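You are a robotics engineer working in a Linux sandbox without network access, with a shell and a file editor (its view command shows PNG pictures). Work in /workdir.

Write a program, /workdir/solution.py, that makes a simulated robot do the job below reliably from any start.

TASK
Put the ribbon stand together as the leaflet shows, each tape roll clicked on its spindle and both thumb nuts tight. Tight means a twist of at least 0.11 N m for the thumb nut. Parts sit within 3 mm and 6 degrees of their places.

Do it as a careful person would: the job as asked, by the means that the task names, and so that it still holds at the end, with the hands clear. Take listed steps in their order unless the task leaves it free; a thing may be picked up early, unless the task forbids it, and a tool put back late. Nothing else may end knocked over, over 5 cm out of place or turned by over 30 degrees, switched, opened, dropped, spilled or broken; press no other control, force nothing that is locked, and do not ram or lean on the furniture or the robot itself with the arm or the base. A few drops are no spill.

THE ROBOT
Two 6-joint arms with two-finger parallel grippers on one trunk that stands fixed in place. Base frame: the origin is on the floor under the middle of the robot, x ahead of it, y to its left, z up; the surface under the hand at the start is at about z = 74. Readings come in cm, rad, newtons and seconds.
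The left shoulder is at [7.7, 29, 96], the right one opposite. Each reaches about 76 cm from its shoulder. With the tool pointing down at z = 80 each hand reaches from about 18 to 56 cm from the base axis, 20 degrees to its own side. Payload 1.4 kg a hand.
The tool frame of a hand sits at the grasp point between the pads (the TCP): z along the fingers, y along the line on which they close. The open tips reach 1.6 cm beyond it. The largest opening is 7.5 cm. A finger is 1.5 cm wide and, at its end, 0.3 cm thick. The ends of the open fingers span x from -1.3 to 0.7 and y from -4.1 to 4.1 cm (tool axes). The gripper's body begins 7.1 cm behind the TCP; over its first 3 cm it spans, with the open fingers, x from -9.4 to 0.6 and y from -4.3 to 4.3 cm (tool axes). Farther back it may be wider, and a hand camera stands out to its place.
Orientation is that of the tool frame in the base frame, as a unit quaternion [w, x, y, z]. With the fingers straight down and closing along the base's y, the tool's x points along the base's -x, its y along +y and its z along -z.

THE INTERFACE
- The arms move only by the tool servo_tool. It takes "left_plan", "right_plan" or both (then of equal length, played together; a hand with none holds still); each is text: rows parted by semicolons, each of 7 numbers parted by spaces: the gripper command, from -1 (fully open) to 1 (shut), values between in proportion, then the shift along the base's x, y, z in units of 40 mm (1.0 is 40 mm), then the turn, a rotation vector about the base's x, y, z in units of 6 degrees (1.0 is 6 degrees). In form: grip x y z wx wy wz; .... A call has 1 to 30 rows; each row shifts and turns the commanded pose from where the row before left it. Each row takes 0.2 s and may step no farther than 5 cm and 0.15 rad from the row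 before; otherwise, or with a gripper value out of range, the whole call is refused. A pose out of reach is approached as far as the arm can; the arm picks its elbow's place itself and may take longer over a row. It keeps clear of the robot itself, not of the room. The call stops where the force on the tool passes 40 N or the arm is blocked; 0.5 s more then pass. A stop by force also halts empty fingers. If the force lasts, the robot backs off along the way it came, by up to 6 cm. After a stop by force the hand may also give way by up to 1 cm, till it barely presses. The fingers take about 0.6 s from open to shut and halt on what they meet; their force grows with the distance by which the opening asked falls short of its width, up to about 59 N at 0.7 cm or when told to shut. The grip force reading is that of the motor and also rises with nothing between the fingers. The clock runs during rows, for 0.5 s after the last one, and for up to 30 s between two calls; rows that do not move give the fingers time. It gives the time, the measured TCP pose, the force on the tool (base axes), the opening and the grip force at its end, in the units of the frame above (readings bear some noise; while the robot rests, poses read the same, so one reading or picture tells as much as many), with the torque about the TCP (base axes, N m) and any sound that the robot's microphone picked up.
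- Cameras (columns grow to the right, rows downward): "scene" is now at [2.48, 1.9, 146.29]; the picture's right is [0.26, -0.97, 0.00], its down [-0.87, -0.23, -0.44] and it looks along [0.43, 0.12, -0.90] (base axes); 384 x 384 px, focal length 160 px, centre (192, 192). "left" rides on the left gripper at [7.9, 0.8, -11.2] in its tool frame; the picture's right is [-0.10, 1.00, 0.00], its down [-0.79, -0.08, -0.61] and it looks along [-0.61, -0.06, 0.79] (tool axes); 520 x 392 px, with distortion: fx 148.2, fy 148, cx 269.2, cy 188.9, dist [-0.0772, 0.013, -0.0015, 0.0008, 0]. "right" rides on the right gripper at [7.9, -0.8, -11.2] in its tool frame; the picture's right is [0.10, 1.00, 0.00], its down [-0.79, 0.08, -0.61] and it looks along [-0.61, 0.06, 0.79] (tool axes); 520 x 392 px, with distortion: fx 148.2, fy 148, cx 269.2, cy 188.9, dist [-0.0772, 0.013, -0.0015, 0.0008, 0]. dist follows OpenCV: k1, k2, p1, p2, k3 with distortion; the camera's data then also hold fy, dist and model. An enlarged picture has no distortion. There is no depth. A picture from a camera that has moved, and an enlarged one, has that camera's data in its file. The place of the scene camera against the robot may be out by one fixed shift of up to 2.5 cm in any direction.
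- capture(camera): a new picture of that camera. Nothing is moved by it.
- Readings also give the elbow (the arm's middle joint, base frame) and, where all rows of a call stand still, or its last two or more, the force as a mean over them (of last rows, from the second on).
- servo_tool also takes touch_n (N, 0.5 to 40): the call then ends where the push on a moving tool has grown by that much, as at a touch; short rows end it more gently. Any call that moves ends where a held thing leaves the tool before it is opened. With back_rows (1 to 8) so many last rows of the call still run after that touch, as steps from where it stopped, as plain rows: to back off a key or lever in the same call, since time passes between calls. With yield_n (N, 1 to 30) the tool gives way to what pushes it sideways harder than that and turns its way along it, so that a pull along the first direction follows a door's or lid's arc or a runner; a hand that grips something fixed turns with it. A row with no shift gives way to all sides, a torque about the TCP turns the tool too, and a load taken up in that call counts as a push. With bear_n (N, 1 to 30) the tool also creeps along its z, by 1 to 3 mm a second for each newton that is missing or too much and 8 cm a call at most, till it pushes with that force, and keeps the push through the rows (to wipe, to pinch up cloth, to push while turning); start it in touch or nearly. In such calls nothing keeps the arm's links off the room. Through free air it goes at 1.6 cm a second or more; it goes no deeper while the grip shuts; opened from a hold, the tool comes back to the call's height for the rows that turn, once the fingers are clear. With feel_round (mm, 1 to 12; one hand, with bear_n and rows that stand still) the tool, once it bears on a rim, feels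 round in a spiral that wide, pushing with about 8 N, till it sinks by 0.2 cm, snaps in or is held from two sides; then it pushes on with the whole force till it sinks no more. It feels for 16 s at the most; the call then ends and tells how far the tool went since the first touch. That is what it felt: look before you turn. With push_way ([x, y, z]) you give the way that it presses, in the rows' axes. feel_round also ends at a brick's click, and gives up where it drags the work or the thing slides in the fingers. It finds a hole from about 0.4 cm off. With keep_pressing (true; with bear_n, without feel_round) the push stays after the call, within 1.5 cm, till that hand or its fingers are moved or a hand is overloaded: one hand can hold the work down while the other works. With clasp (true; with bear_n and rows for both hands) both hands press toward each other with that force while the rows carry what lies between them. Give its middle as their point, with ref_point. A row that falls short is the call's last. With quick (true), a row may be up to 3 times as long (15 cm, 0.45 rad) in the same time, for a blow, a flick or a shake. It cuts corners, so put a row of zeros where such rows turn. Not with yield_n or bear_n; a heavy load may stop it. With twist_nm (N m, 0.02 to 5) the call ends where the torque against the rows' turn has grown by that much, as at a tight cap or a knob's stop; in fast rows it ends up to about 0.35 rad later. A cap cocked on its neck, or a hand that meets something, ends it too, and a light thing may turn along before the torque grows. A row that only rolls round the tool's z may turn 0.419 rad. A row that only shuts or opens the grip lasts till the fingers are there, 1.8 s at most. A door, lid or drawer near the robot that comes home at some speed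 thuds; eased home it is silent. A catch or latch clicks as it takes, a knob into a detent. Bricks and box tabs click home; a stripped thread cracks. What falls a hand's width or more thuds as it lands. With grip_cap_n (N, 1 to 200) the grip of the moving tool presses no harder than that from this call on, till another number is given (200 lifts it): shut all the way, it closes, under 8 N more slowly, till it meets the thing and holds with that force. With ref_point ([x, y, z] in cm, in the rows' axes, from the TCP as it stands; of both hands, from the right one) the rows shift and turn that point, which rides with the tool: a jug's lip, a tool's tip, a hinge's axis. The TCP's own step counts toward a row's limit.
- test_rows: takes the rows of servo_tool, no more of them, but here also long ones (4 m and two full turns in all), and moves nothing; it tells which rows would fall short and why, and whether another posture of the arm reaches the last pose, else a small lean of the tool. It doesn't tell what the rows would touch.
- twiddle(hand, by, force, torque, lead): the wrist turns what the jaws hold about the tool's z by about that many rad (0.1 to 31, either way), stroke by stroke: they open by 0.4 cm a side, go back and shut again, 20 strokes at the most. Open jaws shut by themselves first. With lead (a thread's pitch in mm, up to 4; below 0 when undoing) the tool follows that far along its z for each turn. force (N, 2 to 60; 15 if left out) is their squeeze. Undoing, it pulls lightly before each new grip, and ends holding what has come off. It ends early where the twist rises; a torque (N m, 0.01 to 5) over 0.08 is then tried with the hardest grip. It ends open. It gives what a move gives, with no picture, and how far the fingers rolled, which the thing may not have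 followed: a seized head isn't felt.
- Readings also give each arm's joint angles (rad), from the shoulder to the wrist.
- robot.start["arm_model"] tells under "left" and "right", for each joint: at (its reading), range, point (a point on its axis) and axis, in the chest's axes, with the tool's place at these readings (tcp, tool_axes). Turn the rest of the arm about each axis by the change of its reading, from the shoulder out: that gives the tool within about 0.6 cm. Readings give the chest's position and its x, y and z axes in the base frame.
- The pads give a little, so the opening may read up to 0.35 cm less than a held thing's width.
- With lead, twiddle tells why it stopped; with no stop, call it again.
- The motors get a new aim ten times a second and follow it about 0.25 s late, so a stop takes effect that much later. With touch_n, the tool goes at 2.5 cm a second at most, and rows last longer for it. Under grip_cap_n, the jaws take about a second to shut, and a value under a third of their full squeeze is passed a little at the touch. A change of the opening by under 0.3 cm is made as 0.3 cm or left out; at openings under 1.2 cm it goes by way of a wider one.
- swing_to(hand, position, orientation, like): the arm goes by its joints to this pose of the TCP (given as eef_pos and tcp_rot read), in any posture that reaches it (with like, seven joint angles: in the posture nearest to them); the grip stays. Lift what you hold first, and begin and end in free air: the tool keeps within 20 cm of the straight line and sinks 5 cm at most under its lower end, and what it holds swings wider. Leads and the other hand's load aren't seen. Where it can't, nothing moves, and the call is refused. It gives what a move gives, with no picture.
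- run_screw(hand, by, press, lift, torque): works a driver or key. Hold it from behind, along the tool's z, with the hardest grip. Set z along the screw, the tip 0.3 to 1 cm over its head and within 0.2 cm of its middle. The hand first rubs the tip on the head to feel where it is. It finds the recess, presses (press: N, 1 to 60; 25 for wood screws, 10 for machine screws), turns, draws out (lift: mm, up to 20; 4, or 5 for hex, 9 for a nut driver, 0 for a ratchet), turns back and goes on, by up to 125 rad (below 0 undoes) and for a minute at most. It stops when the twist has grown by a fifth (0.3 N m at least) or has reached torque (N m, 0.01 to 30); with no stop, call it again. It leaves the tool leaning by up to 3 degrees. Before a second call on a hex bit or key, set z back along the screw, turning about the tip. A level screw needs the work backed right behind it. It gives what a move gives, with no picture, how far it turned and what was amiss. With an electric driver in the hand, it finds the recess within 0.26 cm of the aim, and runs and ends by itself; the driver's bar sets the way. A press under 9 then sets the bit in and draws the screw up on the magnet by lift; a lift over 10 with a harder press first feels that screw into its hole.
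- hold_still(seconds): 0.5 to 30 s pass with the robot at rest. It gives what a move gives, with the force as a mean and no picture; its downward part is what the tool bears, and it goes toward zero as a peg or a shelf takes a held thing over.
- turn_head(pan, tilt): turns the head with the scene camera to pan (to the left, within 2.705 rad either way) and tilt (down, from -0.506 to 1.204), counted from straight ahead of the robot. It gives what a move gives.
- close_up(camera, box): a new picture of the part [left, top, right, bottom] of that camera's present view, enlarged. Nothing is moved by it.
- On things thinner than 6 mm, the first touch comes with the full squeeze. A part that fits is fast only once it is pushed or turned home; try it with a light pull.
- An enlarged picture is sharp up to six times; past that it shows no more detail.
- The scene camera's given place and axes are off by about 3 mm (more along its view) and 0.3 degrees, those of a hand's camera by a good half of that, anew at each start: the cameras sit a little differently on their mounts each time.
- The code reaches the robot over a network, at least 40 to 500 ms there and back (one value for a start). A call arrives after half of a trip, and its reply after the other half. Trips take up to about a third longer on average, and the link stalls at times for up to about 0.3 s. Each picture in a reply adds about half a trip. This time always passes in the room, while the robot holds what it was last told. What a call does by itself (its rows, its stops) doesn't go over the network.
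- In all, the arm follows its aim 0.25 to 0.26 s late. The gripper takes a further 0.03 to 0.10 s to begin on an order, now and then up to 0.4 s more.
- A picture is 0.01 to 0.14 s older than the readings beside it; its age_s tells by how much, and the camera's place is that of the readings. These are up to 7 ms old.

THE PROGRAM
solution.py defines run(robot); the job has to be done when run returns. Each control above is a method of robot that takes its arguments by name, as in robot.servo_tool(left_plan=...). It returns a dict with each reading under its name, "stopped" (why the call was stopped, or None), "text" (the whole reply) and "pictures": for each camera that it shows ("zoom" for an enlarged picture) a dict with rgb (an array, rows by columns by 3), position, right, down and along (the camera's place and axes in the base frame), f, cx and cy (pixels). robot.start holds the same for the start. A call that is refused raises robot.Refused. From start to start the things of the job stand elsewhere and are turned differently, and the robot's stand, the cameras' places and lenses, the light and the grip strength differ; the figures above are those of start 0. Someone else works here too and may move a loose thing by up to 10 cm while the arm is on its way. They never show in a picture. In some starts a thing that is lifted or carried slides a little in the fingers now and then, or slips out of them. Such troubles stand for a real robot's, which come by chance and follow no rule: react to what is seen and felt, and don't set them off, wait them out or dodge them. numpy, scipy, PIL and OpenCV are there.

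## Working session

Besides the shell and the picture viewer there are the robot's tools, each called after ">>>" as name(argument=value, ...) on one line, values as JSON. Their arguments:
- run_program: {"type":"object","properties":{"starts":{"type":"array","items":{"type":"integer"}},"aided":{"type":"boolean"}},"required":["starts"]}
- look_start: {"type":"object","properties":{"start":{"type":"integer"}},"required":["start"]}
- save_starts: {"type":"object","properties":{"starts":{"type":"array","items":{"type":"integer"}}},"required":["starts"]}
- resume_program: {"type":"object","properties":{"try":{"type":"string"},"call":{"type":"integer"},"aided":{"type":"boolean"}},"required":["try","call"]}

Start 0 reads:
t: 0.0
left_eef_pos: [30.82, 12.79, 96.74]
left_tcp_rot: [0.002, 0.002, 1.0, -0.002]
left_force: [-0.3, 0.5, -0.6]
left_ft_torque: [0.01, 0.04, 0.01]
left_grip_width: 7.51
left_gripper_force: 0.1
left_joint angles: [0.532, 0.253, 0.0, 1.588, 1.295, 1.571, 0.529]
left_elbow: [13.41, 25.61, 121.6]
right_eef_pos: [30.51, -13.55, 100.41]
right_tcp_rot: [0.002, -0.002, 1.0, 0.0]
right_force: [-0.1, 0.3, -0.1]
right_ft_torque: [-0.02, 0.0, 0.03]
right_grip_width: 7.51
right_gripper_force: 0.0
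right_joint angles: [0.518, 0.234, 0.0, 1.468, 1.438, 1.573, 0.515]
right_elbow: [13.11, -26.01, 121.71]
chest position: [-0.02, 0.01, 96.01]
chest axes: [[1.0, 0.0004, 0.0], [-0.0004, 1.0, 0.0], [0.0, 0.0, 1.0]]
head pan, tilt: [0.264, 1.112]
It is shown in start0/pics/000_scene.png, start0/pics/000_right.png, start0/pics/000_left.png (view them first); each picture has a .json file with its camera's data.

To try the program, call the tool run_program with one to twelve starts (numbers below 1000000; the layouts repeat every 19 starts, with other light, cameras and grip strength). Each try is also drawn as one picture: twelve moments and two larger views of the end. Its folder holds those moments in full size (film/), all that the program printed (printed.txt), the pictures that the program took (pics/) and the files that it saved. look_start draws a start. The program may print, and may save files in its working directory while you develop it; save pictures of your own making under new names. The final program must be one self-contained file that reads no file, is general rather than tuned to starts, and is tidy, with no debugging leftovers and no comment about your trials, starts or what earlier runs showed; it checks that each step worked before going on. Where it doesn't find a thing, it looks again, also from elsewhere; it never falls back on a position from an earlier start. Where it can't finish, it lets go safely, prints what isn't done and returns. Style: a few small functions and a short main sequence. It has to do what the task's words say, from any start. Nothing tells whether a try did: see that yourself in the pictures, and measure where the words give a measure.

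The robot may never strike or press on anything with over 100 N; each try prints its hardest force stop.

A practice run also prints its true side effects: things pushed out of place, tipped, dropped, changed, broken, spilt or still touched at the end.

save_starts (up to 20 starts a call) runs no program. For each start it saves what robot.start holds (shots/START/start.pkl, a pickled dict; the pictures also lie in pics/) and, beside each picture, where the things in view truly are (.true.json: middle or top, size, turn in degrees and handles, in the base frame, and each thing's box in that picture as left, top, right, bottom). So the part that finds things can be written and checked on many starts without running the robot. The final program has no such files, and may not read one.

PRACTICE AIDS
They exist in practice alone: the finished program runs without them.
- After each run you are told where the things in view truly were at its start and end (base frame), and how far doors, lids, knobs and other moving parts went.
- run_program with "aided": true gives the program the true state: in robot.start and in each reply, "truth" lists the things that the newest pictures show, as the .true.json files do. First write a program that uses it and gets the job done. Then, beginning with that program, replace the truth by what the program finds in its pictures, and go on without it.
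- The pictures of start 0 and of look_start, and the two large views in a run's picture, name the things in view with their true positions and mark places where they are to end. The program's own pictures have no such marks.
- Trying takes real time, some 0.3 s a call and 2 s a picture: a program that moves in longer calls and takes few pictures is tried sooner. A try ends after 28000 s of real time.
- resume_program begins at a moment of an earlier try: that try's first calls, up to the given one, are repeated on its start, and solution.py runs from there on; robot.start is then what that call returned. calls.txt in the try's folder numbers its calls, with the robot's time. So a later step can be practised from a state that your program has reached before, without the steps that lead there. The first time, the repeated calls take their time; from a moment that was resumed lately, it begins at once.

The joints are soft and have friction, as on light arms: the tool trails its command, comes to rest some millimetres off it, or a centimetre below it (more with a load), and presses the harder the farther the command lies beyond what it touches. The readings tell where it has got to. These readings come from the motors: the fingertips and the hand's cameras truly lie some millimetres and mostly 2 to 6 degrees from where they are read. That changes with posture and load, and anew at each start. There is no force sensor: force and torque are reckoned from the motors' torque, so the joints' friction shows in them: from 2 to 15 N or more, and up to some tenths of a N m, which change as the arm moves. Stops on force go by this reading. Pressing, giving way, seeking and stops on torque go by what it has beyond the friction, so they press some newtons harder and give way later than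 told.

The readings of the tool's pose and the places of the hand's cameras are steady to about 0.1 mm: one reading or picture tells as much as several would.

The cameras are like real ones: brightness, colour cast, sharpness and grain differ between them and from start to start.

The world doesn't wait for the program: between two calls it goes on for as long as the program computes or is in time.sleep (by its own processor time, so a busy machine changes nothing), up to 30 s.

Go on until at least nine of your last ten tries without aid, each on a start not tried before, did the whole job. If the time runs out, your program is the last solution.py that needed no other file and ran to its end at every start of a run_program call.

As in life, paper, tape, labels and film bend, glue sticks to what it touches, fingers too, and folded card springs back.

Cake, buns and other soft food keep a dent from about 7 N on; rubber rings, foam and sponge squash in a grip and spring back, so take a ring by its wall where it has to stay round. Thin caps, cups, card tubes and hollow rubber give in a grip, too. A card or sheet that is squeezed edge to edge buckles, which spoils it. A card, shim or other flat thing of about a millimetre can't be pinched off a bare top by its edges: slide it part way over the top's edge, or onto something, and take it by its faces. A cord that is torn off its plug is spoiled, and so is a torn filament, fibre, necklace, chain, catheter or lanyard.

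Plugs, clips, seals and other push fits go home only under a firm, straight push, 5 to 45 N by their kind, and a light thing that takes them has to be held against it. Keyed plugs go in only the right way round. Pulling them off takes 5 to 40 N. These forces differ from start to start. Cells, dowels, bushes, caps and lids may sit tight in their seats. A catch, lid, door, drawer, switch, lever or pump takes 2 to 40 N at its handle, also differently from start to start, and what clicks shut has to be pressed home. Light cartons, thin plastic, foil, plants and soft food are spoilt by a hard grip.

```bash
cd /workdir; ls -laR . | head -60; cat start0/pics/*.json
```

```text
.:
total 16
drwxr-xr-x  4 agent agent 4096 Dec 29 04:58 .
drwxr-xr-x 22 root  root  4096 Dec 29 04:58 ..
drwxr-xr-x  2 agent agent 4096 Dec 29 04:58 pics
drwxr-xr-x  3 agent agent 4096 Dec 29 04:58 start0

./pics:
total 8
drwxr-xr-x 2 agent agent 4096 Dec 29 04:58 .
drwxr-xr-x 4 agent agent 4096 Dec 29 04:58 ..

./start0:
total 12
drwxr-xr-x 3 agent agent 4096 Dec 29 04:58 .
drwxr-xr-x 4 agent agent 4096 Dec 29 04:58 ..
drwxr-xr-x 2 agent agent 4096 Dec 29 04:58 pics

./start0/pics:
total 856
drwxr-xr-x 2 agent agent   4096 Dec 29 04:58 .
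drwxr-xr-x 3 agent agent   4096 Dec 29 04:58 ..
-rw-r--r-- 1 agent agent    275 Jan  1  1970 000_left.json
-rw-r--r-- 1 agent agent 304524 Jan  1  1970 000_left.png
-rw-r--r-- 1 agent agent    274 Jan  1  1970 000_right.json
-rw-r--r-- 1 agent agent 315256 Jan  1  1970 000_right.png
-rw-r--r-- 1 agent agent    193 Jan  1  1970 000_scene.json
-rw-r--r-- 1 agent agent 230290 Jan  1  1970 000_scene.png
{"position": [22.91, 13.62, 107.99], "right": [0.0973, 0.9953, -0.0019], "down": [0.7845, -0.0755, 0.6155], "along": [0.6125, -0.0614, -0.7882], "f": 148.2, "cx": 269.2, "cy": 188.9, "fy": 148.0, "dist": [-0.0772, 0.013, -0.0015, 0.0008, 0], "model": "radial", "age_s": 0.05}{"position": [22.65, -14.39, 111.58], "right": [-0.1042, 0.9946, 0.0003], "down": [0.7844, 0.082, 0.6148], "along": [0.6114, 0.0643, -0.7887], "f": 148.2, "cx": 269.2, "cy": 188.9, "fy": 148.0, "dist": [-0.0772, 0.013, -0.0015, 0.0008, 0], "model": "radial", "age_s": 0.031}{"position": [2.48, 1.9, 146.29], "right": [0.2605, -0.9655, 0.0], "down": [-0.8658, -0.2336, -0.4426], "along": [0.4273, 0.1153, -0.8967], "f": 159.6, "cx": 192.0, "cy": 192.0, "age_s": 0.047}
```

View /workdir/start0/pics/000_scene.png

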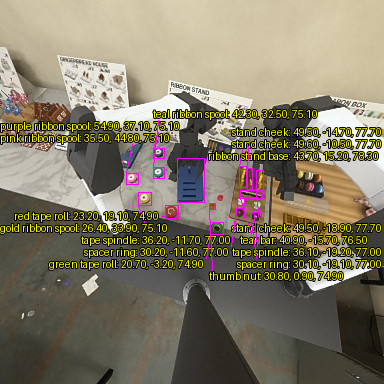

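View /workdir/start0/pics/000_right.png

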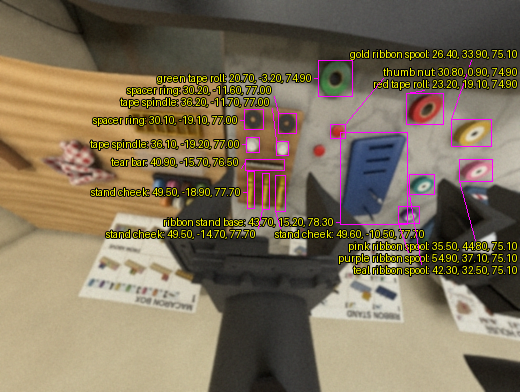

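View /workdir/start0/pics/000_left.png

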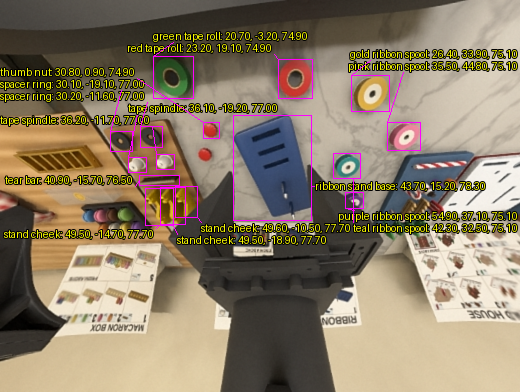

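>>> save_starts(starts=[0,1,2,3,4,5,6,7,8,9,10,11,12,13,14,15,16,17,18])

```text
shots/0: start.pkl, pics/000_scene.true.json, pics/000_right.true.json, pics/000_left.true.json
shots/1: start.pkl, pics/000_scene.true.json, pics/000_right.true.json, pics/000_left.true.json
shots/2: start.pkl, pics/000_scene.true.json, pics/000_right.true.json, pics/000_left.true.json
shots/3: start.pkl, pics/000_scene.true.json, pics/000_right.true.json, pics/000_left.true.json
shots/4: start.pkl, pics/000_scene.true.json, pics/000_right.true.json, pics/000_left.true.json
shots/5: start.pkl, pics/000_scene.true.json, pics/000_right.true.json, pics/000_left.true.json
shots/6: start.pkl, pics/000_scene.true.json, pics/000_right.true.json, pics/000_left.true.json
shots/7: start.pkl, pics/000_scene.true.json, pics/000_right.true.json, pics/000_left.true.json
shots/8: start.pkl, pics/000_scene.true.json, pics/000_right.true.json, pics/000_left.true.json
shots/9: start.pkl, pics/000_scene.true.json, pics/000_right.true.json, pics/000_left.true.json
shots/10: start.pkl, pics/000_scene.true.json, pics/000_right.true.json, pics/000_left.true.json
shots/11: start.pkl, pics/000_scene.true.json, pics/000_right.true.json, pics/000_left.true.json
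shots/12: start.pkl, pics/000_scene.true.json, pics/000_right.true.json, pics/000_left.true.json
shots/13: start.pkl, pics/000_scene.true.json, pics/000_right.true.json, pics/000_left.true.json
shots/14: start.pkl, pics/000_scene.true.json, pics/000_right.true.json, pics/000_left.true.json
shots/15: start.pkl, pics/000_scene.true.json, pics/000_right.true.json, pics/000_left.true.json
shots/16: start.pkl, pics/000_scene.true.json, pics/000_right.true.json, pics/000_left.true.json
shots/17: start.pkl, pics/000_scene.true.json, pics/000_right.true.json, pics/000_left.true.json
shots/18: start.pkl, pics/000_scene.true.json, pics/000_right.true.json, pics/000_left.true.json
```

>>> look_start(start=1)

```text
t: 0.0
left_eef_pos: [32.26, 8.8, 96.2]
left_tcp_rot: [0.0, 0.0, 1.0, 0.003]
left_force: [-0.5, 0.7, -0.7]
left_ft_torque: [0.0, 0.0, -0.03]
left_grip_width: 7.5
left_gripper_force: 0.0
left_joint angles: [0.607, 0.393, 0.0, 1.426, 1.326, 1.576, 0.606]
left_elbow: [15.89, 23.08, 120.4]
right_eef_pos: [27.55, -18.79, 101.28]
right_tcp_rot: [0.0, -0.001, 1.0, 0.003]
right_force: [-0.4, -0.8, 0.0]
right_ft_torque: [0.03, 0.0, 0.01]
right_grip_width: 7.5
right_gripper_force: 0.1
right_joint angles: [0.405, 0.045, 0.0, 1.649, 1.445, 1.566, 0.403]
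right_elbow: [8.89, -28.69, 122.4]
chest position: [-0.0, -0.01, 95.99]
chest axes: [[1.0, 0.0, 0.0], [0.0, 1.0, 0.0], [0.0, 0.0, 1.0]]
head pan, tilt: [0.003, 1.087]
pictures: runs/002_start1/pics/000_scene.png, runs/002_start1/pics/000_right.png, runs/002_start1/pics/000_left.png
```

```bash
nproc; free -g; python3 -c "import cv2, numpy, scipy, PIL,sys; print(sys.version, cv2.__version__, numpy.__version__, scipy.__version__, PIL.__version__)"; pip list 2>/dev/null | head -50
```

```text
2
               total        used        free      shared  buff/cache   available
Mem:               3           0           3           0           0           3
Swap:              0           0           0
3.13.15 (main, Aug  5 2026, 12:25:43) [GCC 15.3.0] 4.12.0 2.3.5 1.16.1 12.3.0
```

```bash
cd /workdir; cat shots/0/pics/000_scene.true.json; echo; python3 -c "
import pickle
d=pickle.load(open('shots/0/start.pkl','rb'))
for k,v in d.items():
    if k!='pictures': print(k, v)
for k,v in d['pictures'].items(): print(k, {a:(b if a!='rgb' else b.shape) for a,b in v.items()})
"; ls shots/0/pics
```

```text
{"time_s": 0.0, "things": [{"name": "ribbon stand base", "centre": [43.7, 15.2, 78.3], "size": [27.0, 13.0, 8.6], "yaw": 15.0, "tilt": 0, "foot_top_z": [74.0, 82.6], "box": [177, 158, 204, 202]}, {"name": "stand cheek", "centre": [49.6, -10.5, 77.7], "size": [1.0, 11.2, 6.3], "yaw": -90.0, "tilt": 0, "foot_top_z": [74.6, 80.9], "box": [239, 166, 246, 187]}, {"name": "stand cheek", "centre": [49.5, -14.7, 77.7], "size": [1.0, 11.2, 6.3], "yaw": -90.0, "tilt": 0, "foot_top_z": [74.6, 80.9], "box": [247, 168, 252, 189]}, {"name": "stand cheek", "centre": [49.5, -18.9, 77.7], "size": [1.0, 11.2, 6.3], "yaw": -90.0, "tilt": 0, "foot_top_z": [74.6, 80.9], "box": [256, 170, 263, 191]},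 {"name": "tear bar", "centre": [40.9, -15.7, 76.5], "size": [9.8, 0.6, 3.0], "yaw": -90.0, "tilt": 0, "foot_top_z": [75.0, 78.0], "box": [240, 190, 262, 198]}, {"name": "tape spindle", "centre": [36.2, -11.7, 77.0], "size": [3.2, 3.2, 3.3], "yaw": -90.0, "tilt": 0, "foot_top_z": [75.3, 78.6], "box": [237, 198, 244, 205]}, {"name": "tape spindle", "centre": [36.1, -19.2, 77.0], "size": [3.2, 3.2, 3.3], "yaw": -90.0, "tilt": 0, "foot_top_z": [75.3, 78.6], "box": [253, 201, 261, 209]}, {"name": "pink ribbon spool", "centre": [35.5, 44.8, 75.1], "size": [5.7, 5.7, 2.2], "yaw": 28.0, "tilt": 0, "foot_top_z": [74.0, 76.2], "box": [126, 173, 138, 184]}, {"name": "gold ribbon spool", "centre": [26.4, 33.9, 75.1], "size": [5.7, 5.7, 2.2], "yaw": -58.0, "tilt": 0, "foot_top_z": [74.0, 76.2], "box": [138, 192, 151, 205]}, {"name": "purple ribbon spool", "centre": [54.9, 37.1, 75.1], "size": [5.7, 5.7, 2.2], "yaw": 141.0, "tilt": 0, "foot_top_z": [74.0, 76.2], "box": [153, 148, 164, 158]}, {"name": "teal ribbon spool", "centre": [42.3, 32.5, 75.1], "size": [5.7, 5.7, 2.2], "yaw": 143.0, "tilt": 0, "foot_top_z": [74.0, 76.2], "box": [153, 167, 164, 178]}, {"name": "spacer ring", "centre": [30.2, -11.6, 77.0], "size": [4.0, 4.0, 0.8], "yaw": -90.0, "tilt": 0, "foot_top_z": [76.6, 77.4], "box": [235, 208, 244, 217]}, {"name": "spacer ring", "centre": [30.1, -19.1, 77.0], "size": [4.0, 4.0, 0.8], "yaw": -90.0, "tilt": 0, "foot_top_z": [76.6, 77.4], "box": [251, 212, 261, 221]}, {"name": "red tape roll", "centre": [23.2, 19.1, 74.9], "size": [5.8, 5.8, 1.9], "yaw": -91.0, "tilt": 0, "foot_top_z": [74.0, 75.9], "box": [165, 205, 178, 218]}, {"name": "green tape roll", "centre": [20.7, -3.2, 74.9], "size": [5.8, 5.8, 1.9], "yaw": -67.0, "tilt": 0, "foot_top_z": [74.0, 75.9], "box": [210,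 222, 223, 234]}, {"name": "thumb nut", "centre": [30.8, 0.9, 74.9], "size": [3.0, 3.0, 1.8], "yaw": -21.0, "tilt": 0, "foot_top_z": [74.0, 75.8], "box": [209, 203, 215, 209]}]}
stopped None
text t: 0.0
left_eef_pos: [30.82, 12.79, 96.74]
left_tcp_rot: [0.002, 0.002, 1.0, -0.002]
left_force: [-0.3, 0.5, -0.6]
left_ft_torque: [0.01, 0.04, 0.01]
left_grip_width: 7.51
left_gripper_force: 0.1
left_joint angles: [0.532, 0.253, 0.0, 1.588, 1.295, 1.571, 0.529]
left_elbow: [13.41, 25.61, 121.6]
right_eef_pos: [30.51, -13.55, 100.41]
right_tcp_rot: [0.002, -0.002, 1.0, 0.0]
right_force: [-0.1, 0.3, -0.1]
right_ft_torque: [-0.02, 0.0, 0.03]
right_grip_width: 7.51
right_gripper_force: 0.0
right_joint angles: [0.518, 0.234, 0.0, 1.468, 1.438, 1.573, 0.515]
right_elbow: [13.11, -26.01, 121.71]
chest position: [-0.02, 0.01, 96.01]
chest axes: [[1.0, 0.0004, 0.0], [-0.0004, 1.0, 0.0], [0.0, 0.0, 1.0]]
head pan, tilt: [0.264, 1.112]
t 0.0
left_eef_pos [30.82, 12.79, 96.74]
left_tcp_rot [0.002, 0.002, 1.0, -0.002]
left_force [-0.3, 0.5, -0.6]
left_ft_torque [0.01, 0.04, 0.01]
left_grip_width 7.51
left_gripper_force 0.1
left_joint angles [0.532, 0.253, 0.0, 1.588, 1.295, 1.571, 0.529]
left_elbow [13.41, 25.61, 121.6]
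right_eef_pos [30.51, -13.55, 100.41]
right_tcp_rot [0.002, -0.002, 1.0, 0.0]
right_force [-0.1, 0.3, -0.1]
right_ft_torque [-0.02, 0.0, 0.03]
right_grip_width 7.51
right_gripper_force 0.0
right_joint angles [0.518, 0.234, 0.0, 1.468, 1.438, 1.573, 0.515]
right_elbow [13.11, -26.01, 121.71]
chest position [-0.02, 0.01, 96.01]
chest axes [[1.0, 0.0004, 0.0], [-0.0004, 1.0, 0.0], [0.0, 0.0, 1.0]]
head pan, tilt [0.264, 1.112]
arm_model {'left': {'at': [0.53215, 0.25272, 0.0, 1.58895, 1.29469, 1.57027, 0.52849], 'range': [[-2.58309, 3.01942], [-1.53589, 2.05949], [0.0, 0.0], [0.03491, 3.05433], [-1.53589, 1.53589], [0.03491, 3.10669], [-2.05949, 2.05949]], 'point': [[6.0, 30.0, -4.09], [7.72, 28.98, 0.0], [7.72, 28.98, 0.0], [13.41, 25.63, 25.56], [35.14, 12.84, 24.79], [38.57, 10.82, 17.41], [35.18, 12.81, 13.86]], 'axis': [[0.0, 0.0, -1.0], [0.5074, 0.8617, 0.0], [0.0, 0.0, 0.0], [0.5074, 0.8617, 0.0], [0.5074, 0.8617, 0.0], [0.8617, -0.5074, 0.0051], [-0.0041, 0.0031, 1.0]], 'slides': [False, False, False, False, False, False, False], 'tcp': [30.84, 12.79, 0.74], 'tool_axes': [[-1.0, 0.0037, -0.0041], [0.0037, 1.0, -0.003], [0.0041, -0.0031, -1.0]]}, 'right': {'at': [0.51801, 0.2337, 0.0, 1.4673, 1.43798, 1.57289, 0.5147], 'range': [[-2.58309, 3.01942], [-1.53589, 2.05949], [0.0, 0.0], [0.03491, 3.05433], [-1.53589, 1.53589], [0.03491, 3.10669], [-2.05949, 2.05949]], 'point': [[6.0, -30.0, -4.09], [7.74, -29.01, 0.0], [7.74, -29.01, 0.0], [13.05, -25.98, 25.68], [34.83, -13.57, 28.45], [38.28, -11.6, 21.06], [34.86, -13.56, 17.52]], 'axis': [[0.0, 0.0, 1.0], [-0.4952, 0.8688, 0.0], [0.0, 0.0, 0.0], [-0.4952, 0.8688, 0.0], [-0.4952, 0.8688, 0.0], [-0.8688, -0.4952, -0.0028], [0.0034, -0.0004, -1.0]], 'slides': [False, False, False, False, False, False, False], 'tcp': [30.51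, -13.58, 4.41], 'tool_axes': [[-1.0, -0.0033, -0.0034], [-0.0033, 1.0, -0.0004], [0.0034, -0.0004, -1.0]]}}
scene {'position': array([  2.48,   1.9 , 146.29]), 'right': array([ 0.2605, -0.9655,  0.    ]), 'down': array([-0.8658, -0.2336, -0.4426]), 'along': array([ 0.4273,  0.1153, -0.8967]), 'f': 159.6, 'cx': 192.0, 'cy': 192.0, 'age_s': 0.047, 'rgb': (384, 384, 3)}
right {'position': array([ 22.65, -14.39, 111.58]), 'right': array([-1.042e-01,  9.946e-01,  3.000e-04]), 'down': array([0.7844, 0.082 , 0.6148]), 'along': array([ 0.6114,  0.0643, -0.7887]), 'f': 148.2, 'cx': 269.2, 'cy': 188.9, 'fy': 148.0, 'dist': array([-0.0772,  0.013 , -0.0015,  0.0008,  0.    ]), 'model': 'radial', 'age_s': 0.031, 'rgb': (392, 520, 3)}
left {'position': array([ 22.91,  13.62, 107.99]), 'right': array([ 0.0973,  0.9953, -0.0019]), 'down': array([ 0.7845, -0.0755,  0.6155]), 'along': array([ 0.6125, -0.0614, -0.7882]), 'f': 148.2, 'cx': 269.2, 'cy': 188.9, 'fy': 148.0, 'dist': array([-0.0772,  0.013 , -0.0015,  0.0008,  0.    ]), 'model': 'radial', 'age_s': 0.05, 'rgb': (392, 520, 3)}
000_left.json
000_left.png
000_left.true.json
000_right.json
000_right.png
000_right.true.json
000_scene.json
000_scene.png
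000_scene.true.json
```

View /workdir/runs/002_start1/pics/000_scene.png

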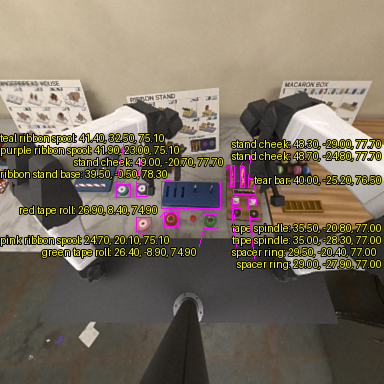

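```bash
cd /workdir; mkdir -p tmp; python3 -c "
import cv2, numpy as np
ims=[]
for i in range(19):
    im=cv2.imread(f'shots/{i}/pics/000_scene.png')[60:280,60:340]
    im=cv2.resize(im,None,fx=1.7,fy=1.7,interpolation=cv2.INTER_CUBIC)
    cv2.putText(im,str(i),(5,25),0,0.8,(0,0,255),2)
    ims.append(im)
ims.append(ims[0]*0)
cv2.imwrite('tmp/all.png',np.vstack([np.hstack(ims[k*4:k*4+4]) for k in range(5)]))
"
python3 -c "
import json
for i in range(19):
    seen={}
    print('---',i)
    for c in ['scene','left','right']:
        for t in json.load(open(f'shots/{i}/pics/000_{c}.true.json'))['things']:
            seen[(t['name'],tuple(t['centre']))]=t
    for k in sorted(seen): print('  ',k[0],k[1],seen[k]['yaw'],seen[k]['size'])
" | head -150
```

```text
--- 0
   gold ribbon spool (26.4, 33.9, 75.1) -58.0 [5.7, 5.7, 2.2]
   green tape roll (20.7, -3.2, 74.9) -67.0 [5.8, 5.8, 1.9]
   pink ribbon spool (35.5, 44.8, 75.1) 28.0 [5.7, 5.7, 2.2]
   purple ribbon spool (54.9, 37.1, 75.1) 141.0 [5.7, 5.7, 2.2]
   red tape roll (23.2, 19.1, 74.9) -91.0 [5.8, 5.8, 1.9]
   ribbon stand base (43.7, 15.2, 78.3) 15.0 [27.0, 13.0, 8.6]
   spacer ring (30.1, -19.1, 77.0) -90.0 [4.0, 4.0, 0.8]
   spacer ring (30.2, -11.6, 77.0) -90.0 [4.0, 4.0, 0.8]
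   stand cheek (49.5, -18.9, 77.7) -90.0 [1.0, 11.2, 6.3]
   stand cheek (49.5, -14.7, 77.7) -90.0 [1.0, 11.2, 6.3]
   stand cheek (49.6, -10.5, 77.7) -90.0 [1.0, 11.2, 6.3]
   tape spindle (36.1, -19.2, 77.0) -90.0 [3.2, 3.2, 3.3]
   tape spindle (36.2, -11.7, 77.0) -90.0 [3.2, 3.2, 3.3]
   teal ribbon spool (42.3, 32.5, 75.1) 143.0 [5.7, 5.7, 2.2]
   tear bar (40.9, -15.7, 76.5) -90.0 [9.8, 0.6, 3.0]
   thumb nut (30.8, 0.9, 74.9) -21.0 [3.0, 3.0, 1.8]
--- 1
   gold ribbon spool (53.8, 17.6, 75.1) -79.0 [5.7, 5.7, 2.2]
   green tape roll (26.4, -8.9, 74.9) -110.0 [5.8, 5.8, 1.9]
   pink ribbon spool (24.7, 20.1, 75.1) -43.0 [5.7, 5.7, 2.2]
   purple ribbon spool (41.9, 23.0, 75.1) -143.0 [5.7, 5.7, 2.2]
   red tape roll (26.9, 8.4, 74.9) -87.0 [5.8, 5.8, 1.9]
   ribbon stand base (39.5, -0.5, 78.3) -92.0 [27.0, 13.0, 8.6]
   spacer ring (29.0, -27.9, 77.0) -94.0 [4.0, 4.0, 0.8]
   spacer ring (29.5, -20.4, 77.0) -94.0 [4.0, 4.0, 0.8]
   stand cheek (48.3, -29.0, 77.7) -94.0 [1.0, 11.2, 6.3]
   stand cheek (48.7, -24.8, 77.7) -94.0 [1.0, 11.2, 6.3]
   stand cheek (49.0, -20.7, 77.7) -94.0 [1.0, 11.2, 6.3]
   tape spindle (35.0, -28.3, 77.0) -94.0 [3.2, 3.2, 3.3]
   tape spindle (35.5, -20.8, 77.0) -94.0 [3.2, 3.2, 3.3]
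   teal ribbon spool (41.4, 32.5, 75.1) 16.0 [5.7, 5.7, 2.2]
   tear bar (40.0, -25.2, 76.5) -94.0 [9.8, 0.6, 3.0]
   thumb nut (55.1, 9.7, 74.9) 99.0 [3.0, 3.0, 1.8]
--- 2
   gold ribbon spool (45.2, 37.7, 75.1) -94.0 [5.7, 5.7, 2.2]
   green tape roll (35.0, -5.6, 74.9) 90.0 [5.8, 5.8, 1.9]
   pink ribbon spool (38.0, 27.9, 75.1) 139.0 [5.7, 5.7, 2.2]
   purple ribbon spool (71.3, 36.5, 75.1) 111.0 [5.7, 5.7, 2.2]
   red tape roll (33.5, 3.1, 74.9) -86.0 [5.8, 5.8, 1.9]
   ribbon stand base (53.6, 4.8, 78.3) -47.0 [27.0, 13.0, 8.6]
   spacer ring (33.4, -23.0, 77.0) -93.0 [4.0, 4.0, 0.8]
   spacer ring (33.8, -15.5, 77.0) -93.0 [4.0, 4.0, 0.8]
   stand cheek (52.7, -23.7, 77.7) -93.0 [1.0, 11.2, 6.3]
   stand cheek (53.0, -19.5, 77.7) -93.0 [1.0, 11.2, 6.3]
   stand cheek (53.2, -15.3, 77.7) -93.0 [1.0, 11.2, 6.3]
   tape spindle (39.3, -23.3, 77.0) -93.0 [3.2, 3.2, 3.3]
   tape spindle (39.7, -15.8, 77.0) -93.0 [3.2, 3.2, 3.3]
   teal ribbon spool (58.2, 30.6, 75.1) -55.0 [5.7, 5.7, 2.2]
   tear bar (44.3, -20.1, 76.5) -93.0 [9.8, 0.6, 3.0]
   thumb nut (34.7, 11.8, 74.9) -72.0 [3.0, 3.0, 1.8]
--- 3
   gold ribbon spool (48.2, 35.6, 75.1) 55.0 [5.7, 5.7, 2.2]
   green tape roll (20.6, 0.4, 74.9) -110.0 [5.8, 5.8, 1.9]
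   pink ribbon spool (41.8, 25.6, 75.1) 112.0 [5.7, 5.7, 2.2]
   purple ribbon spool (26.4, 25.9, 75.1) 65.0 [5.7, 5.7, 2.2]
   red tape roll (24.9, 11.1, 74.9) 41.0 [5.8, 5.8, 1.9]
   ribbon stand base (40.5, 6.0, 78.3) -90.0 [27.0, 13.0, 8.6]
   spacer ring (25.2, -16.2, 77.0) -87.0 [4.0, 4.0, 0.8]
   spacer ring (25.5, -23.7, 77.0) -87.0 [4.0, 4.0, 0.8]
   stand cheek (44.5, -14.2, 77.7) -87.0 [1.0, 11.2, 6.3]
   stand cheek (44.7, -18.4, 77.7) -87.0 [1.0, 11.2, 6.3]
   stand cheek (44.9, -22.6, 77.7) -87.0 [1.0, 11.2, 6.3]
   tape spindle (31.2, -16.0, 77.0) -87.0 [3.2, 3.2, 3.3]
   tape spindle (31.5, -23.5, 77.0) -87.0 [3.2, 3.2, 3.3]
   teal ribbon spool (26.1, 35.2, 75.1) 58.0 [5.7, 5.7, 2.2]
   tear bar (36.2, -19.7, 76.5) -87.0 [9.8, 0.6, 3.0]
   thumb nut (53.1, 9.9, 74.9) -113.0 [3.0, 3.0, 1.8]
--- 4
   gold ribbon spool (64.6, 35.5, 75.1) 151.0 [5.7, 5.7, 2.2]
   green tape roll (70.5, 6.7, 74.9) -146.0 [5.8, 5.8, 1.9]
   pink ribbon spool (73.9, 37.3, 75.1) -79.0 [5.7, 5.7, 2.2]
   purple ribbon spool (51.8, 34.6, 75.1) 138.0 [5.7, 5.7, 2.2]
   red tape roll (41.3, 13.4, 74.9) -12.0 [5.8, 5.8, 1.9]
   ribbon stand base (55.6, 12.5, 78.3) -91.0 [27.0, 13.0, 8.6]
   spacer ring (39.2, -9.2, 77.0) -85.0 [4.0, 4.0, 0.8]
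   spacer ring (39.8, -16.6, 77.0) -85.0 [4.0, 4.0, 0.8]
   stand cheek (58.4, -6.3, 77.7) -85.0 [1.0, 11.2, 6.3]
   stand cheek (58.8, -10.4, 77.7) -85.0 [1.0, 11.2, 6.3]
   stand cheek (59.1, -14.6, 77.7) -85.0 [1.0, 11.2, 6.3]
   tape spindle (45.2, -8.6, 77.0) -85.0 [3.2, 3.2, 3.3]
   tape spindle (45.8, -16.1, 77.0) -85.0 [3.2, 3.2, 3.3]
   teal ribbon spool (70.0, 26.0, 75.1) 150.0 [5.7, 5.7, 2.2]
   tear bar (50.3, -12.2, 76.5) -85.0 [9.8, 0.6, 3.0]
   thumb nut (35.3, 20.2, 74.9) 178.0 [3.0, 3.0, 1.8]
--- 5
   gold ribbon spool (48.4, 21.0, 75.1) -63.0 [5.7, 5.7, 2.2]
   green tape roll (33.1, -13.5, 74.9) -32.0 [5.8, 5.8, 1.9]
   pink ribbon spool (59.4, 27.2, 75.1) 154.0 [5.7, 5.7, 2.2]
   purple ribbon spool (37.8, 9.3, 75.1) 91.0 [5.7, 5.7, 2.2]
   red tape roll (31.4, -3.0, 74.9) 176.0 [5.8, 5.8, 1.9]
   ribbon stand base (51.8, -4.1, 78.3) -91.0 [27.0, 13.0, 8.6]
   spacer ring (34.9, -32.9, 77.0) -90.0 [4.0, 4.0, 0.8]
   spacer ring (34.9, -25.4, 77.0) -90.0 [4.0, 4.0, 0.8]
   stand cheek (54.3, -32.5, 77.7) -90.0 [1.0, 11.2, 6.3]
   stand cheek (54.3, -28.3, 77.7) -90.0 [1.0, 11.2, 6.3]
   stand cheek (54.3, -24.1, 77.7) -90.0 [1.0, 11.2, 6.3]
   tape spindle (40.9, -32.9, 77.0) -90.0 [3.2, 3.2, 3.3]
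   tape spindle (40.9, -25.4, 77.0) -90.0 [3.2, 3.2, 3.3]
   teal ribbon spool (63.8, 17.7, 75.1) 172.0 [5.7, 5.7, 2.2]
   tear bar (45.7, -29.3, 76.5) -90.0 [9.8, 0.6, 3.0]
   thumb nut (38.9, 21.7, 74.9) -161.0 [3.0, 3.0, 1.8]
--- 6
   gold ribbon spool (55.8, 7.8, 75.1) 173.0 [5.7, 5.7, 2.2]
   green tape roll (23.8, 2.8, 74.9) -83.0 [5.8, 5.8, 1.9]
   pink ribbon spool (44.6, 23.5, 75.1) 146.0 [5.7, 5.7, 2.2]
   purple ribbon spool (34.7, 31.4, 75.1) 113.0 [5.7, 5.7, 2.2]
   red tape roll (22.4, 26.8, 74.9) -89.0 [5.8, 5.8, 1.9]
   ribbon stand base (40.5, 1.0, 78.3) -90.0 [27.0, 13.0, 8.6]
   spacer ring (27.8, -25.9, 77.0) -91.0 [4.0, 4.0, 0.8]
   spacer ring (27.9, -18.4, 77.0) -91.0 [4.0, 4.0, 0.8]
   stand cheek (47.2, -25.9, 77.7) -91.0 [1.0, 11.2, 6.3]
   stand cheek (47.3, -21.7, 77.7) -91.0 [1.0, 11.2, 6.3]
   stand cheek (47.3, -17.5, 77.7) -91.0 [1.0, 11.2, 6.3]
   tape spindle (33.8, -26.0, 77.0) -91.0 [3.2, 3.2, 3.3]
   tape spindle (33.9, -18.5, 77.0) -91.0 [3.2, 3.2, 3.3]
   teal ribbon spool (60.9, 29.7, 75.1) -2.0 [5.7, 5.7, 2.2]
   tear bar (38.7, -22.6, 76.5) -91.0 [9.8, 0.6, 3.0]
   thumb nut (36.5, 19.2, 74.9) 82.0 [3.0, 3.0, 1.8]
--- 7
   gold ribbon spool (34.6, 36.4, 75.1) 63.0 [5.7, 5.7, 2.2]
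   green tape roll (31.4, -5.3, 74.9) -87.0 [5.8, 5.8, 1.9]
   pink ribbon spool (40.1, 24.5, 75.1) -161.0 [5.7, 5.7, 2.2]
   purple ribbon spool (53.1, 27.0, 75.1) 60.0 [5.7, 5.7, 2.2]
   red tape roll (31.8, 5.2, 74.9) -154.0 [5.8, 5.8, 1.9]
   ribbon stand base (45.8, 0.0, 78.3) -92.0 [27.0, 13.0, 8.6]
   spacer ring (33.9, -26.8, 77.0) -95.0 [4.0, 4.0, 0.8]
   spacer ring (34.6, -19.4, 77.0) -95.0 [4.0, 4.0, 0.8]
   stand cheek (53.2, -28.3, 77.7) -95.0 [1.0, 11.2, 6.3]
   stand cheek (53.6, -24.2, 77.7) -95.0 [1.0, 11.2, 6.3]
   stand cheek (54.0, -20.0, 77.7) -95.0 [1.0, 11.2, 6.3]
   tape spindle (39.8, -27.4, 77.0) -95.0 [3.2, 3.2, 3.3]
   tape spindle (40.5, -19.9, 77.0) -95.0 [3.2, 3.2, 3.3]
   teal ribbon spool (61.7, 9.9, 75.1) -132.0 [5.7, 5.7, 2.2]
   tear bar (44.9, -24.4, 76.5) -95.0 [9.8, 0.6, 3.0]
   thumb nut (29.5, 15.4, 74.9) 15.0 [3.0, 3.0, 1.8]
--- 8
   gold ribbon spool (45.0, 23.4, 75.1) 173.0 [5.7, 5.7, 2.2]
   green tape roll (51.8, 14.6, 74.9) -112.0 [5.8, 5.8, 1.9]
   pink ribbon spool (67.0, 25.6, 75.1) -93.0 [5.7, 5.7, 2.2]
   purple ribbon spool (33.7, 31.3, 75.1) 116.0 [5.7, 5.7, 2.2]
   red tape roll (37.2, 14.3, 74.9) 134.0 [5.8, 5.8, 1.9]
   ribbon stand base (52.8, 0.1, 78.3) 2.0 [27.0, 13.0, 8.6]
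   spacer ring (36.1, -14.7, 77.0) -86.0 [4.0, 4.0, 0.8]
   spacer ring (36.7, -22.1, 77.0) -86.0 [4.0, 4.0, 0.8]
   stand cheek (55.4, -12.0, 77.7) -86.0 [1.0, 11.2, 6.3]
   stand cheek (55.7, -16.2, 77.7) -86.0 [1.0, 11.2, 6.3]
   stand cheek (56.0, -20.4, 77.7) -86.0 [1.0, 11.2, 6.3]
   tape spindle (42.1, -14.2, 77.0) -86.0 [3.2, 3.2, 3.3]
   tape spindle (42.7, -21.7, 77.0) -86.0 [3.2, 3.2, 3.3]Exception ignored on flushing sys.stdout:
BrokenPipeError: [Errno 32] Broken pipe
```

View /workdir/tmp/all.png

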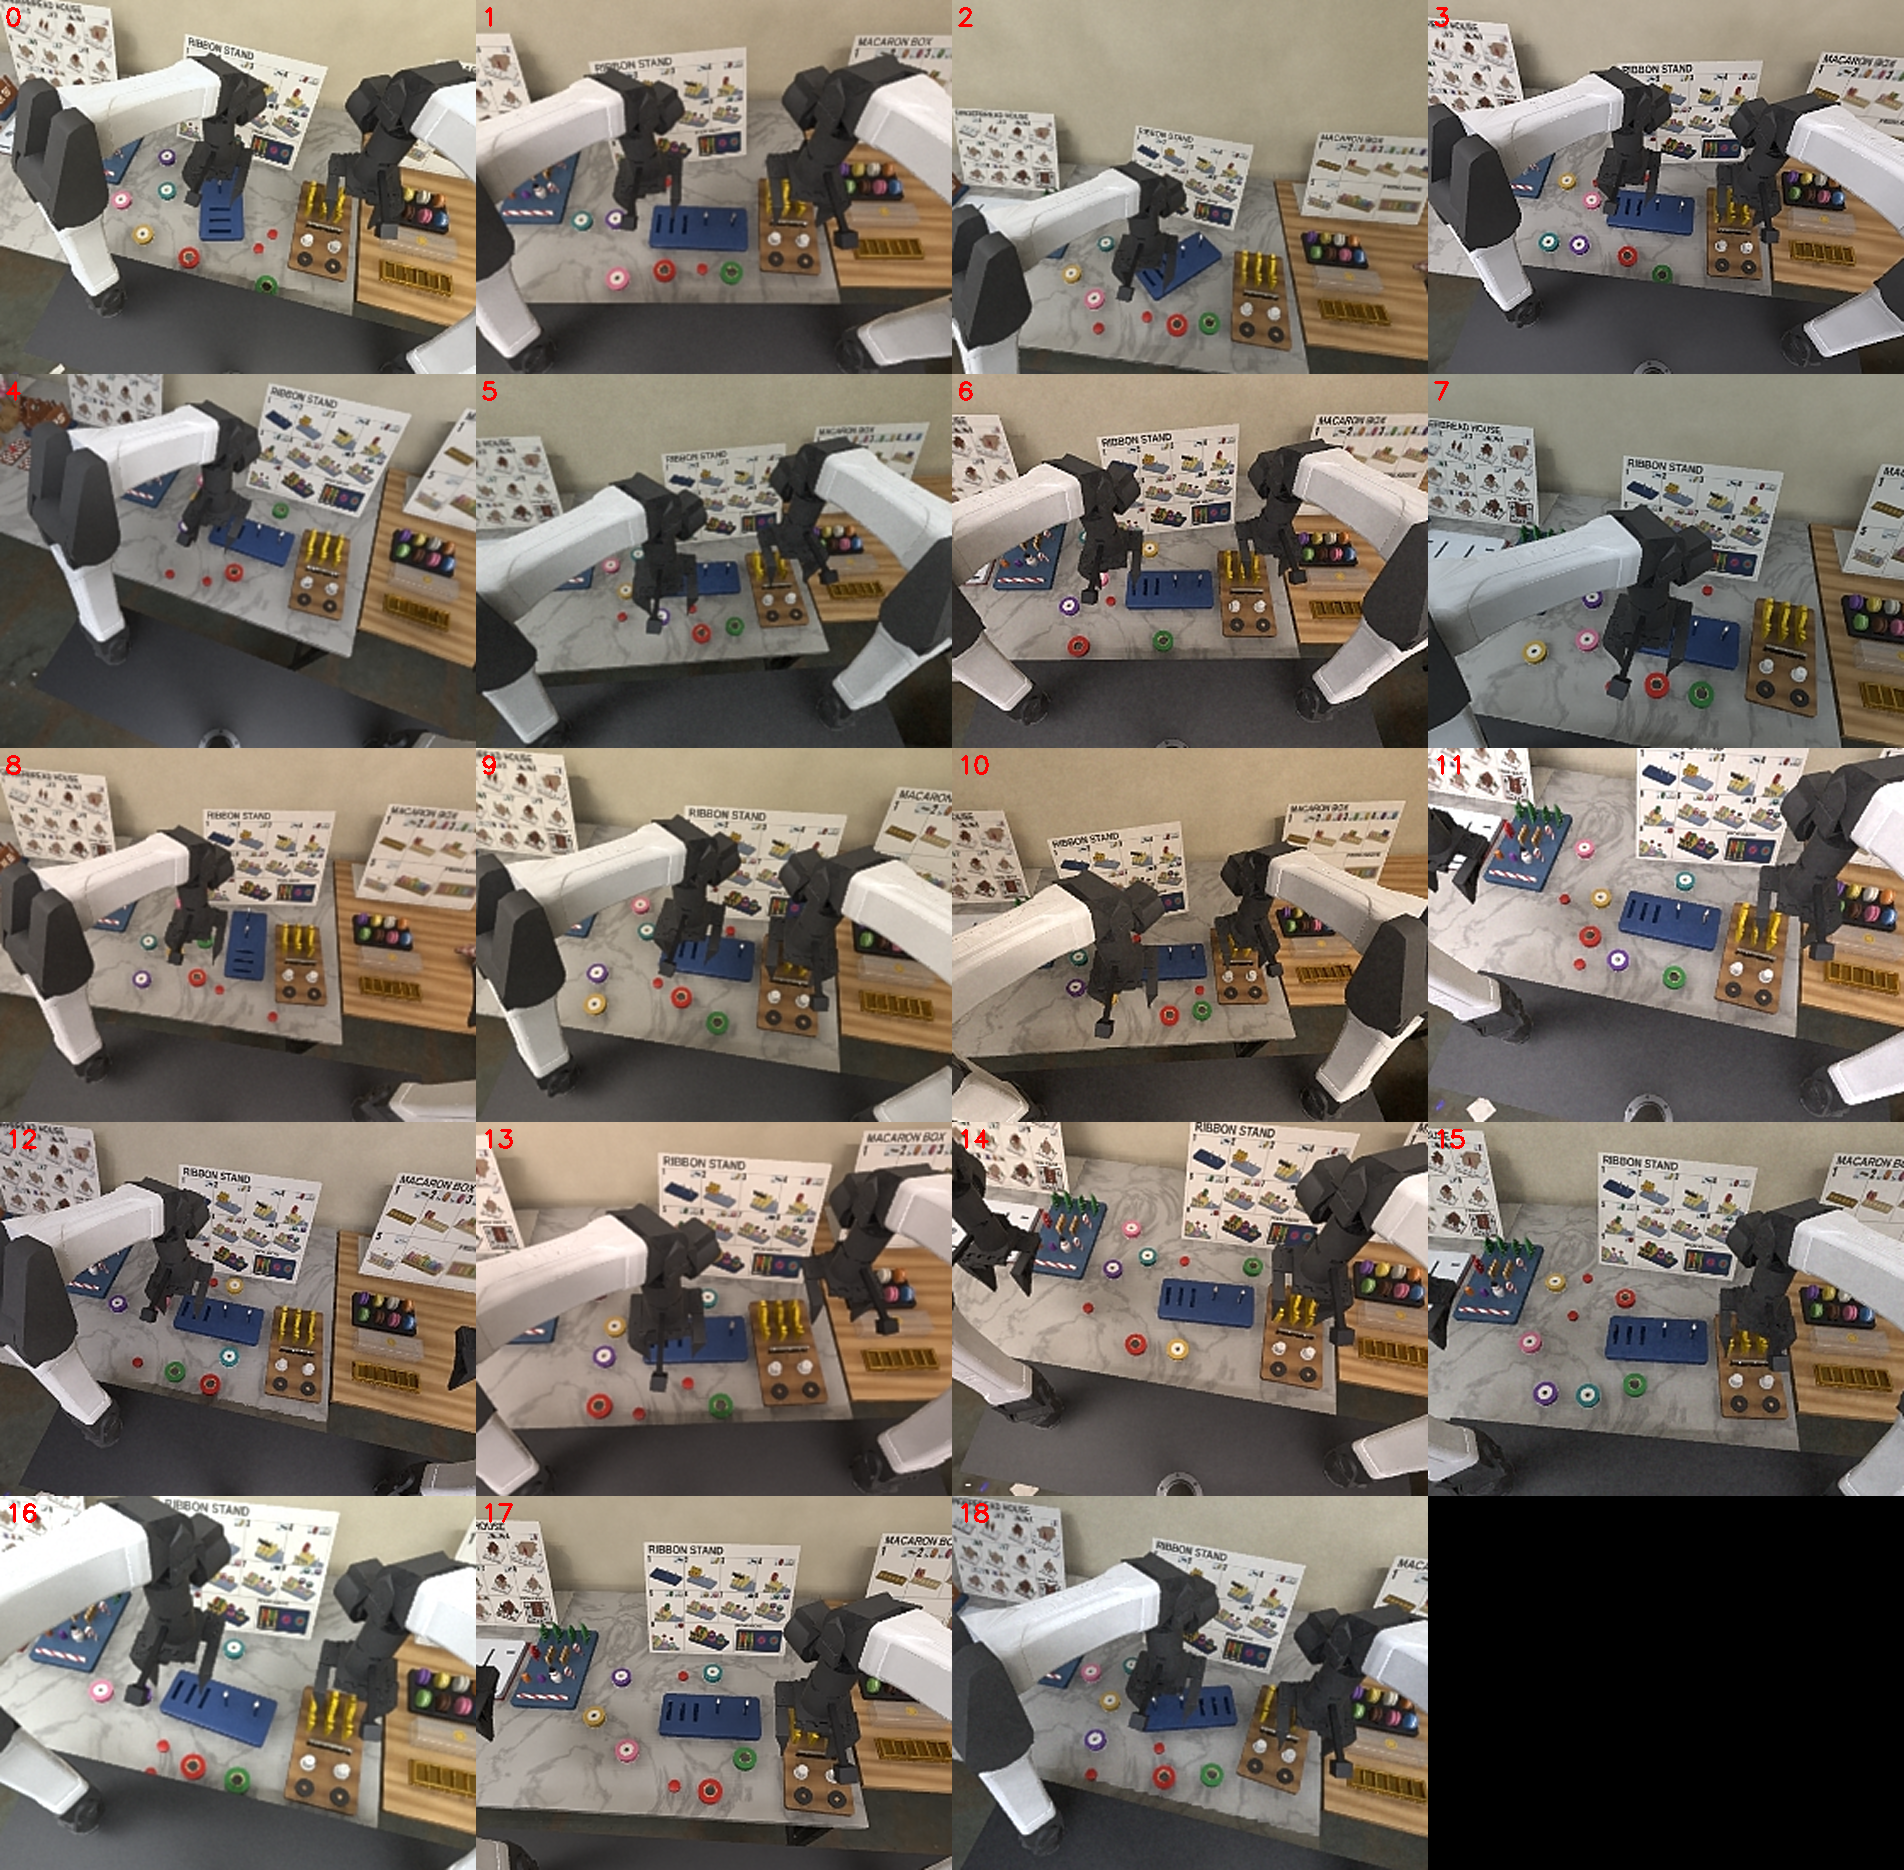

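```bash
cd /workdir; cat > solution.py <<'E'
import numpy as np
def run(robot):
    print(robot.start['text'])
    for box in ([170,70,270,150],[175,75,225,112],[215,75,265,112],[175,105,225,142],[215,105,265,142],[175,160,235,200],[240,160,300,230]):
        r=robot.close_up(camera='scene',box=box)
        print(r['text'])
        print({k:{a:(b if a!='rgb' else b.shape) for a,b in v.items()} for k,v in r['pictures'].items()})
    print(r.keys())
    print(r.get('truth'))
E
```

```text
(no output)
```

>>> run_program(starts=[17], aided=true)

```text
start 17: the program ran to its end; ended at 2 s after 7 calls; force stops 0; side effects: none; picture: runs/003_start17/film.png
truly, at the start (base frame, cm): ribbon stand base middle [50.5, 1.0, 78.3], turned -90.0 degrees; stand cheek middle [48.4, -20.9, 77.7], turned -93.0 degrees; stand cheek middle [48.2, -25.1, 77.7], turned -93.0 degrees; stand cheek middle [47.9, -29.3, 77.7], turned -93.0 degrees; tear bar middle [39.5, -25.6, 76.5], turned -93.0 degrees; tape spindle middle [34.9, -21.4, 77.0], turned -93.0 degrees; tape spindle middle [34.5, -28.8, 77.0], turned -93.0 degrees; pink ribbon spool middle [38.7, 21.7, 75.1], turned -65.0 degrees; gold ribbon spool middle [48.3, 32.3, 75.1], turned -154.0 degrees; purple ribbon spool middle [62.3, 27.6, 75.1], turned -145.0 degrees; teal ribbon spool middle [65.4, 1.0, 75.1], turned -44.0 degrees; spacer ring middle [29.0, -21.0, 77.0], turned -93.0 degrees; spacer ring middle [28.5, -28.5, 77.0], turned -93.0 degrees; red tape roll middle [29.4, 0.3, 74.9], turned 20.0 degrees; green tape roll middle [38.3, -8.1, 74.9], turned 12.0 degrees; thumb nut middle [30.3, 8.8, 74.9], turned 142.0 degrees
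truly, at the end (base frame, cm): ribbon stand base middle [50.5, 1.0, 78.3], turned -90.0 degrees; stand cheek middle [48.4, -20.9, 77.7], turned -93.0 degrees; stand cheek middle [48.2, -25.1, 77.7], turned -93.0 degrees; stand cheek middle [47.9, -29.3, 77.7], turned -93.0 degrees; tear bar middle [39.5, -25.6, 76.5], turned -93.0 degrees; tape spindle middle [34.9, -21.4, 77.0], turned -93.0 degrees; tape spindle middle [34.5, -28.8, 77.0], turned -93.0 degrees; pink ribbon spool middle [38.7, 21.7, 75.1], turned -65.0 degrees; gold ribbon spool middle [48.3, 32.3, 75.1], turned -154.0 degrees; purple ribbon spool middle [62.3, 27.6, 75.1], turned -145.0 degrees; teal ribbon spool middle [65.4, 1.0, 75.1], turned -44.0 degrees; spacer ring middle [29.0, -21.0, 77.0], turned -93.0 degrees; spacer ring middle [28.5, -28.5, 77.0], turned -93.0 degrees; red tape roll middle [29.4, 0.3, 74.9], turned 20.0 degrees; green tape roll middle [38.3, -8.1, 74.9], turned 12.0 degrees; thumb nut middle [30.3, 8.8, 74.9], turned 142.0 degrees
46, 147.03]), 'right': array([ 0.0561, -0.9984,  0.    ]), 'down': array([-0.8495, -0.0477, -0.5254]), 'along': array([ 0.5246,  0.0295, -0.8509]), 'f': 1008.3, 'cx': -235.9, 'cy': 175.5, 'age_s': 0.04, 'rgb': (384, 384, 3)}}
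dict_keys(['stopped', 'text', '5.49 times; it has an f, cx and cy of its own', 'truth', 'pictures'])
[{'name': 'ribbon stand base', 'centre': [50.5, 1.0, 78.3], 'size': [27.0, 13.0, 8.6], 'yaw': -90.0, 'tilt': 0, 'foot_top_z': [74.0, 82.6]}, {'name': 'stand cheek', 'centre': [48.4, -20.9, 77.7], 'size': [1.0, 11.2, 6.3], 'yaw': -93.0, 'tilt': 0, 'foot_top_z': [74.6, 80.9]}, {'name': 'stand cheek', 'centre': [48.2, -25.1, 77.7], 'size': [1.0, 11.2, 6.3], 'yaw': -93.0, 'tilt': 0, 'foot_top_z': [74.6, 80.9]}, {'name': 'stand cheek', 'centre': [47.9, -29.3, 77.7], 'size': [1.0, 11.2, 6.3], 'yaw': -93.0, 'tilt': 0, 'foot_top_z': [74.6, 80.9]}, {'name': 'tear bar', 'centre': [39.5, -25.6, 76.5], 'size': [9.8, 0.6, 3.0], 'yaw': -93.0, 'tilt': 0, 'foot_top_z': [75.0, 78.0]}, {'name': 'tape spindle', 'centre': [34.9, -21.4, 77.0], 'size': [3.2, 3.2, 3.3], 'yaw': -93.0, 'tilt': 0, 'foot_top_z': [75.3, 78.6]}, {'name': 'tape spindle', 'centre': [34.5, -28.8, 77.0], 'size': [3.2, 3.2, 3.3], 'yaw': -93.0, 'tilt': 0, 'foot_top_z': [75.3, 78.6]}, {'name': 'pink ribbon spool', 'centre': [38.7, 21.7, 75.1], 'size': [5.7, 5.7, 2.2], 'yaw': -65.0, 'tilt': 0, 'foot_top_z': [74.0, 76.2]}, {'name': 'gold ribbon spool', 'centre': [48.3, 32.3, 75.1], 'size': [5.7, 5.7, 2.2], 'yaw': -154.0, 'tilt': 0, 'foot_top_z': [74.0, 76.2]}, {'name': 'purple ribbon spool', 'centre': [62.3, 27.6, 75.1], 'size': [5.7, 5.7, 2.2], 'yaw': -145.0, 'tilt': 0, 'foot_top_z': [74.0, 76.2]}, {'name': 'teal ribbon spool', 'centre': [65.4, 1.0, 75.1], 'size': [5.7, 5.7, 2.2], 'yaw': -44.0, 'tilt': 0, 'foot_top_z': [74.0, 76.2]}, {'name': 'spacer ring', 'centre': [29.0, -21.0, 77.0], 'size': [4.0, 4.0, 0.8], 'yaw': -93.0, 'tilt': 0, 'foot_top_z': [76.6, 77.4]}, {'name': 'spacer ring', 'centre': [28.5, -28.5, 77.0], 'size':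 [4.0, 4.0, 0.8], 'yaw': -93.0, 'tilt': 0, 'foot_top_z': [76.6, 77.4]}, {'name': 'red tape roll', 'centre': [29.4, 0.3, 74.9], 'size': [5.8, 5.8, 1.9], 'yaw': 20.0, 'tilt': 0, 'foot_top_z': [74.0, 75.9]}, {'name': 'green tape roll', 'centre': [38.3, -8.1, 74.9], 'size': [5.8, 5.8, 1.9], 'yaw': 12.0, 'tilt': 0, 'foot_top_z': [74.0, 75.9]}, {'name': 'thumb nut', 'centre': [30.3, 8.8, 74.9], 'size': [3.0, 3.0, 1.8], 'yaw': 142.0, 'tilt': 0, 'foot_top_z': [74.0, 75.8]}]
```

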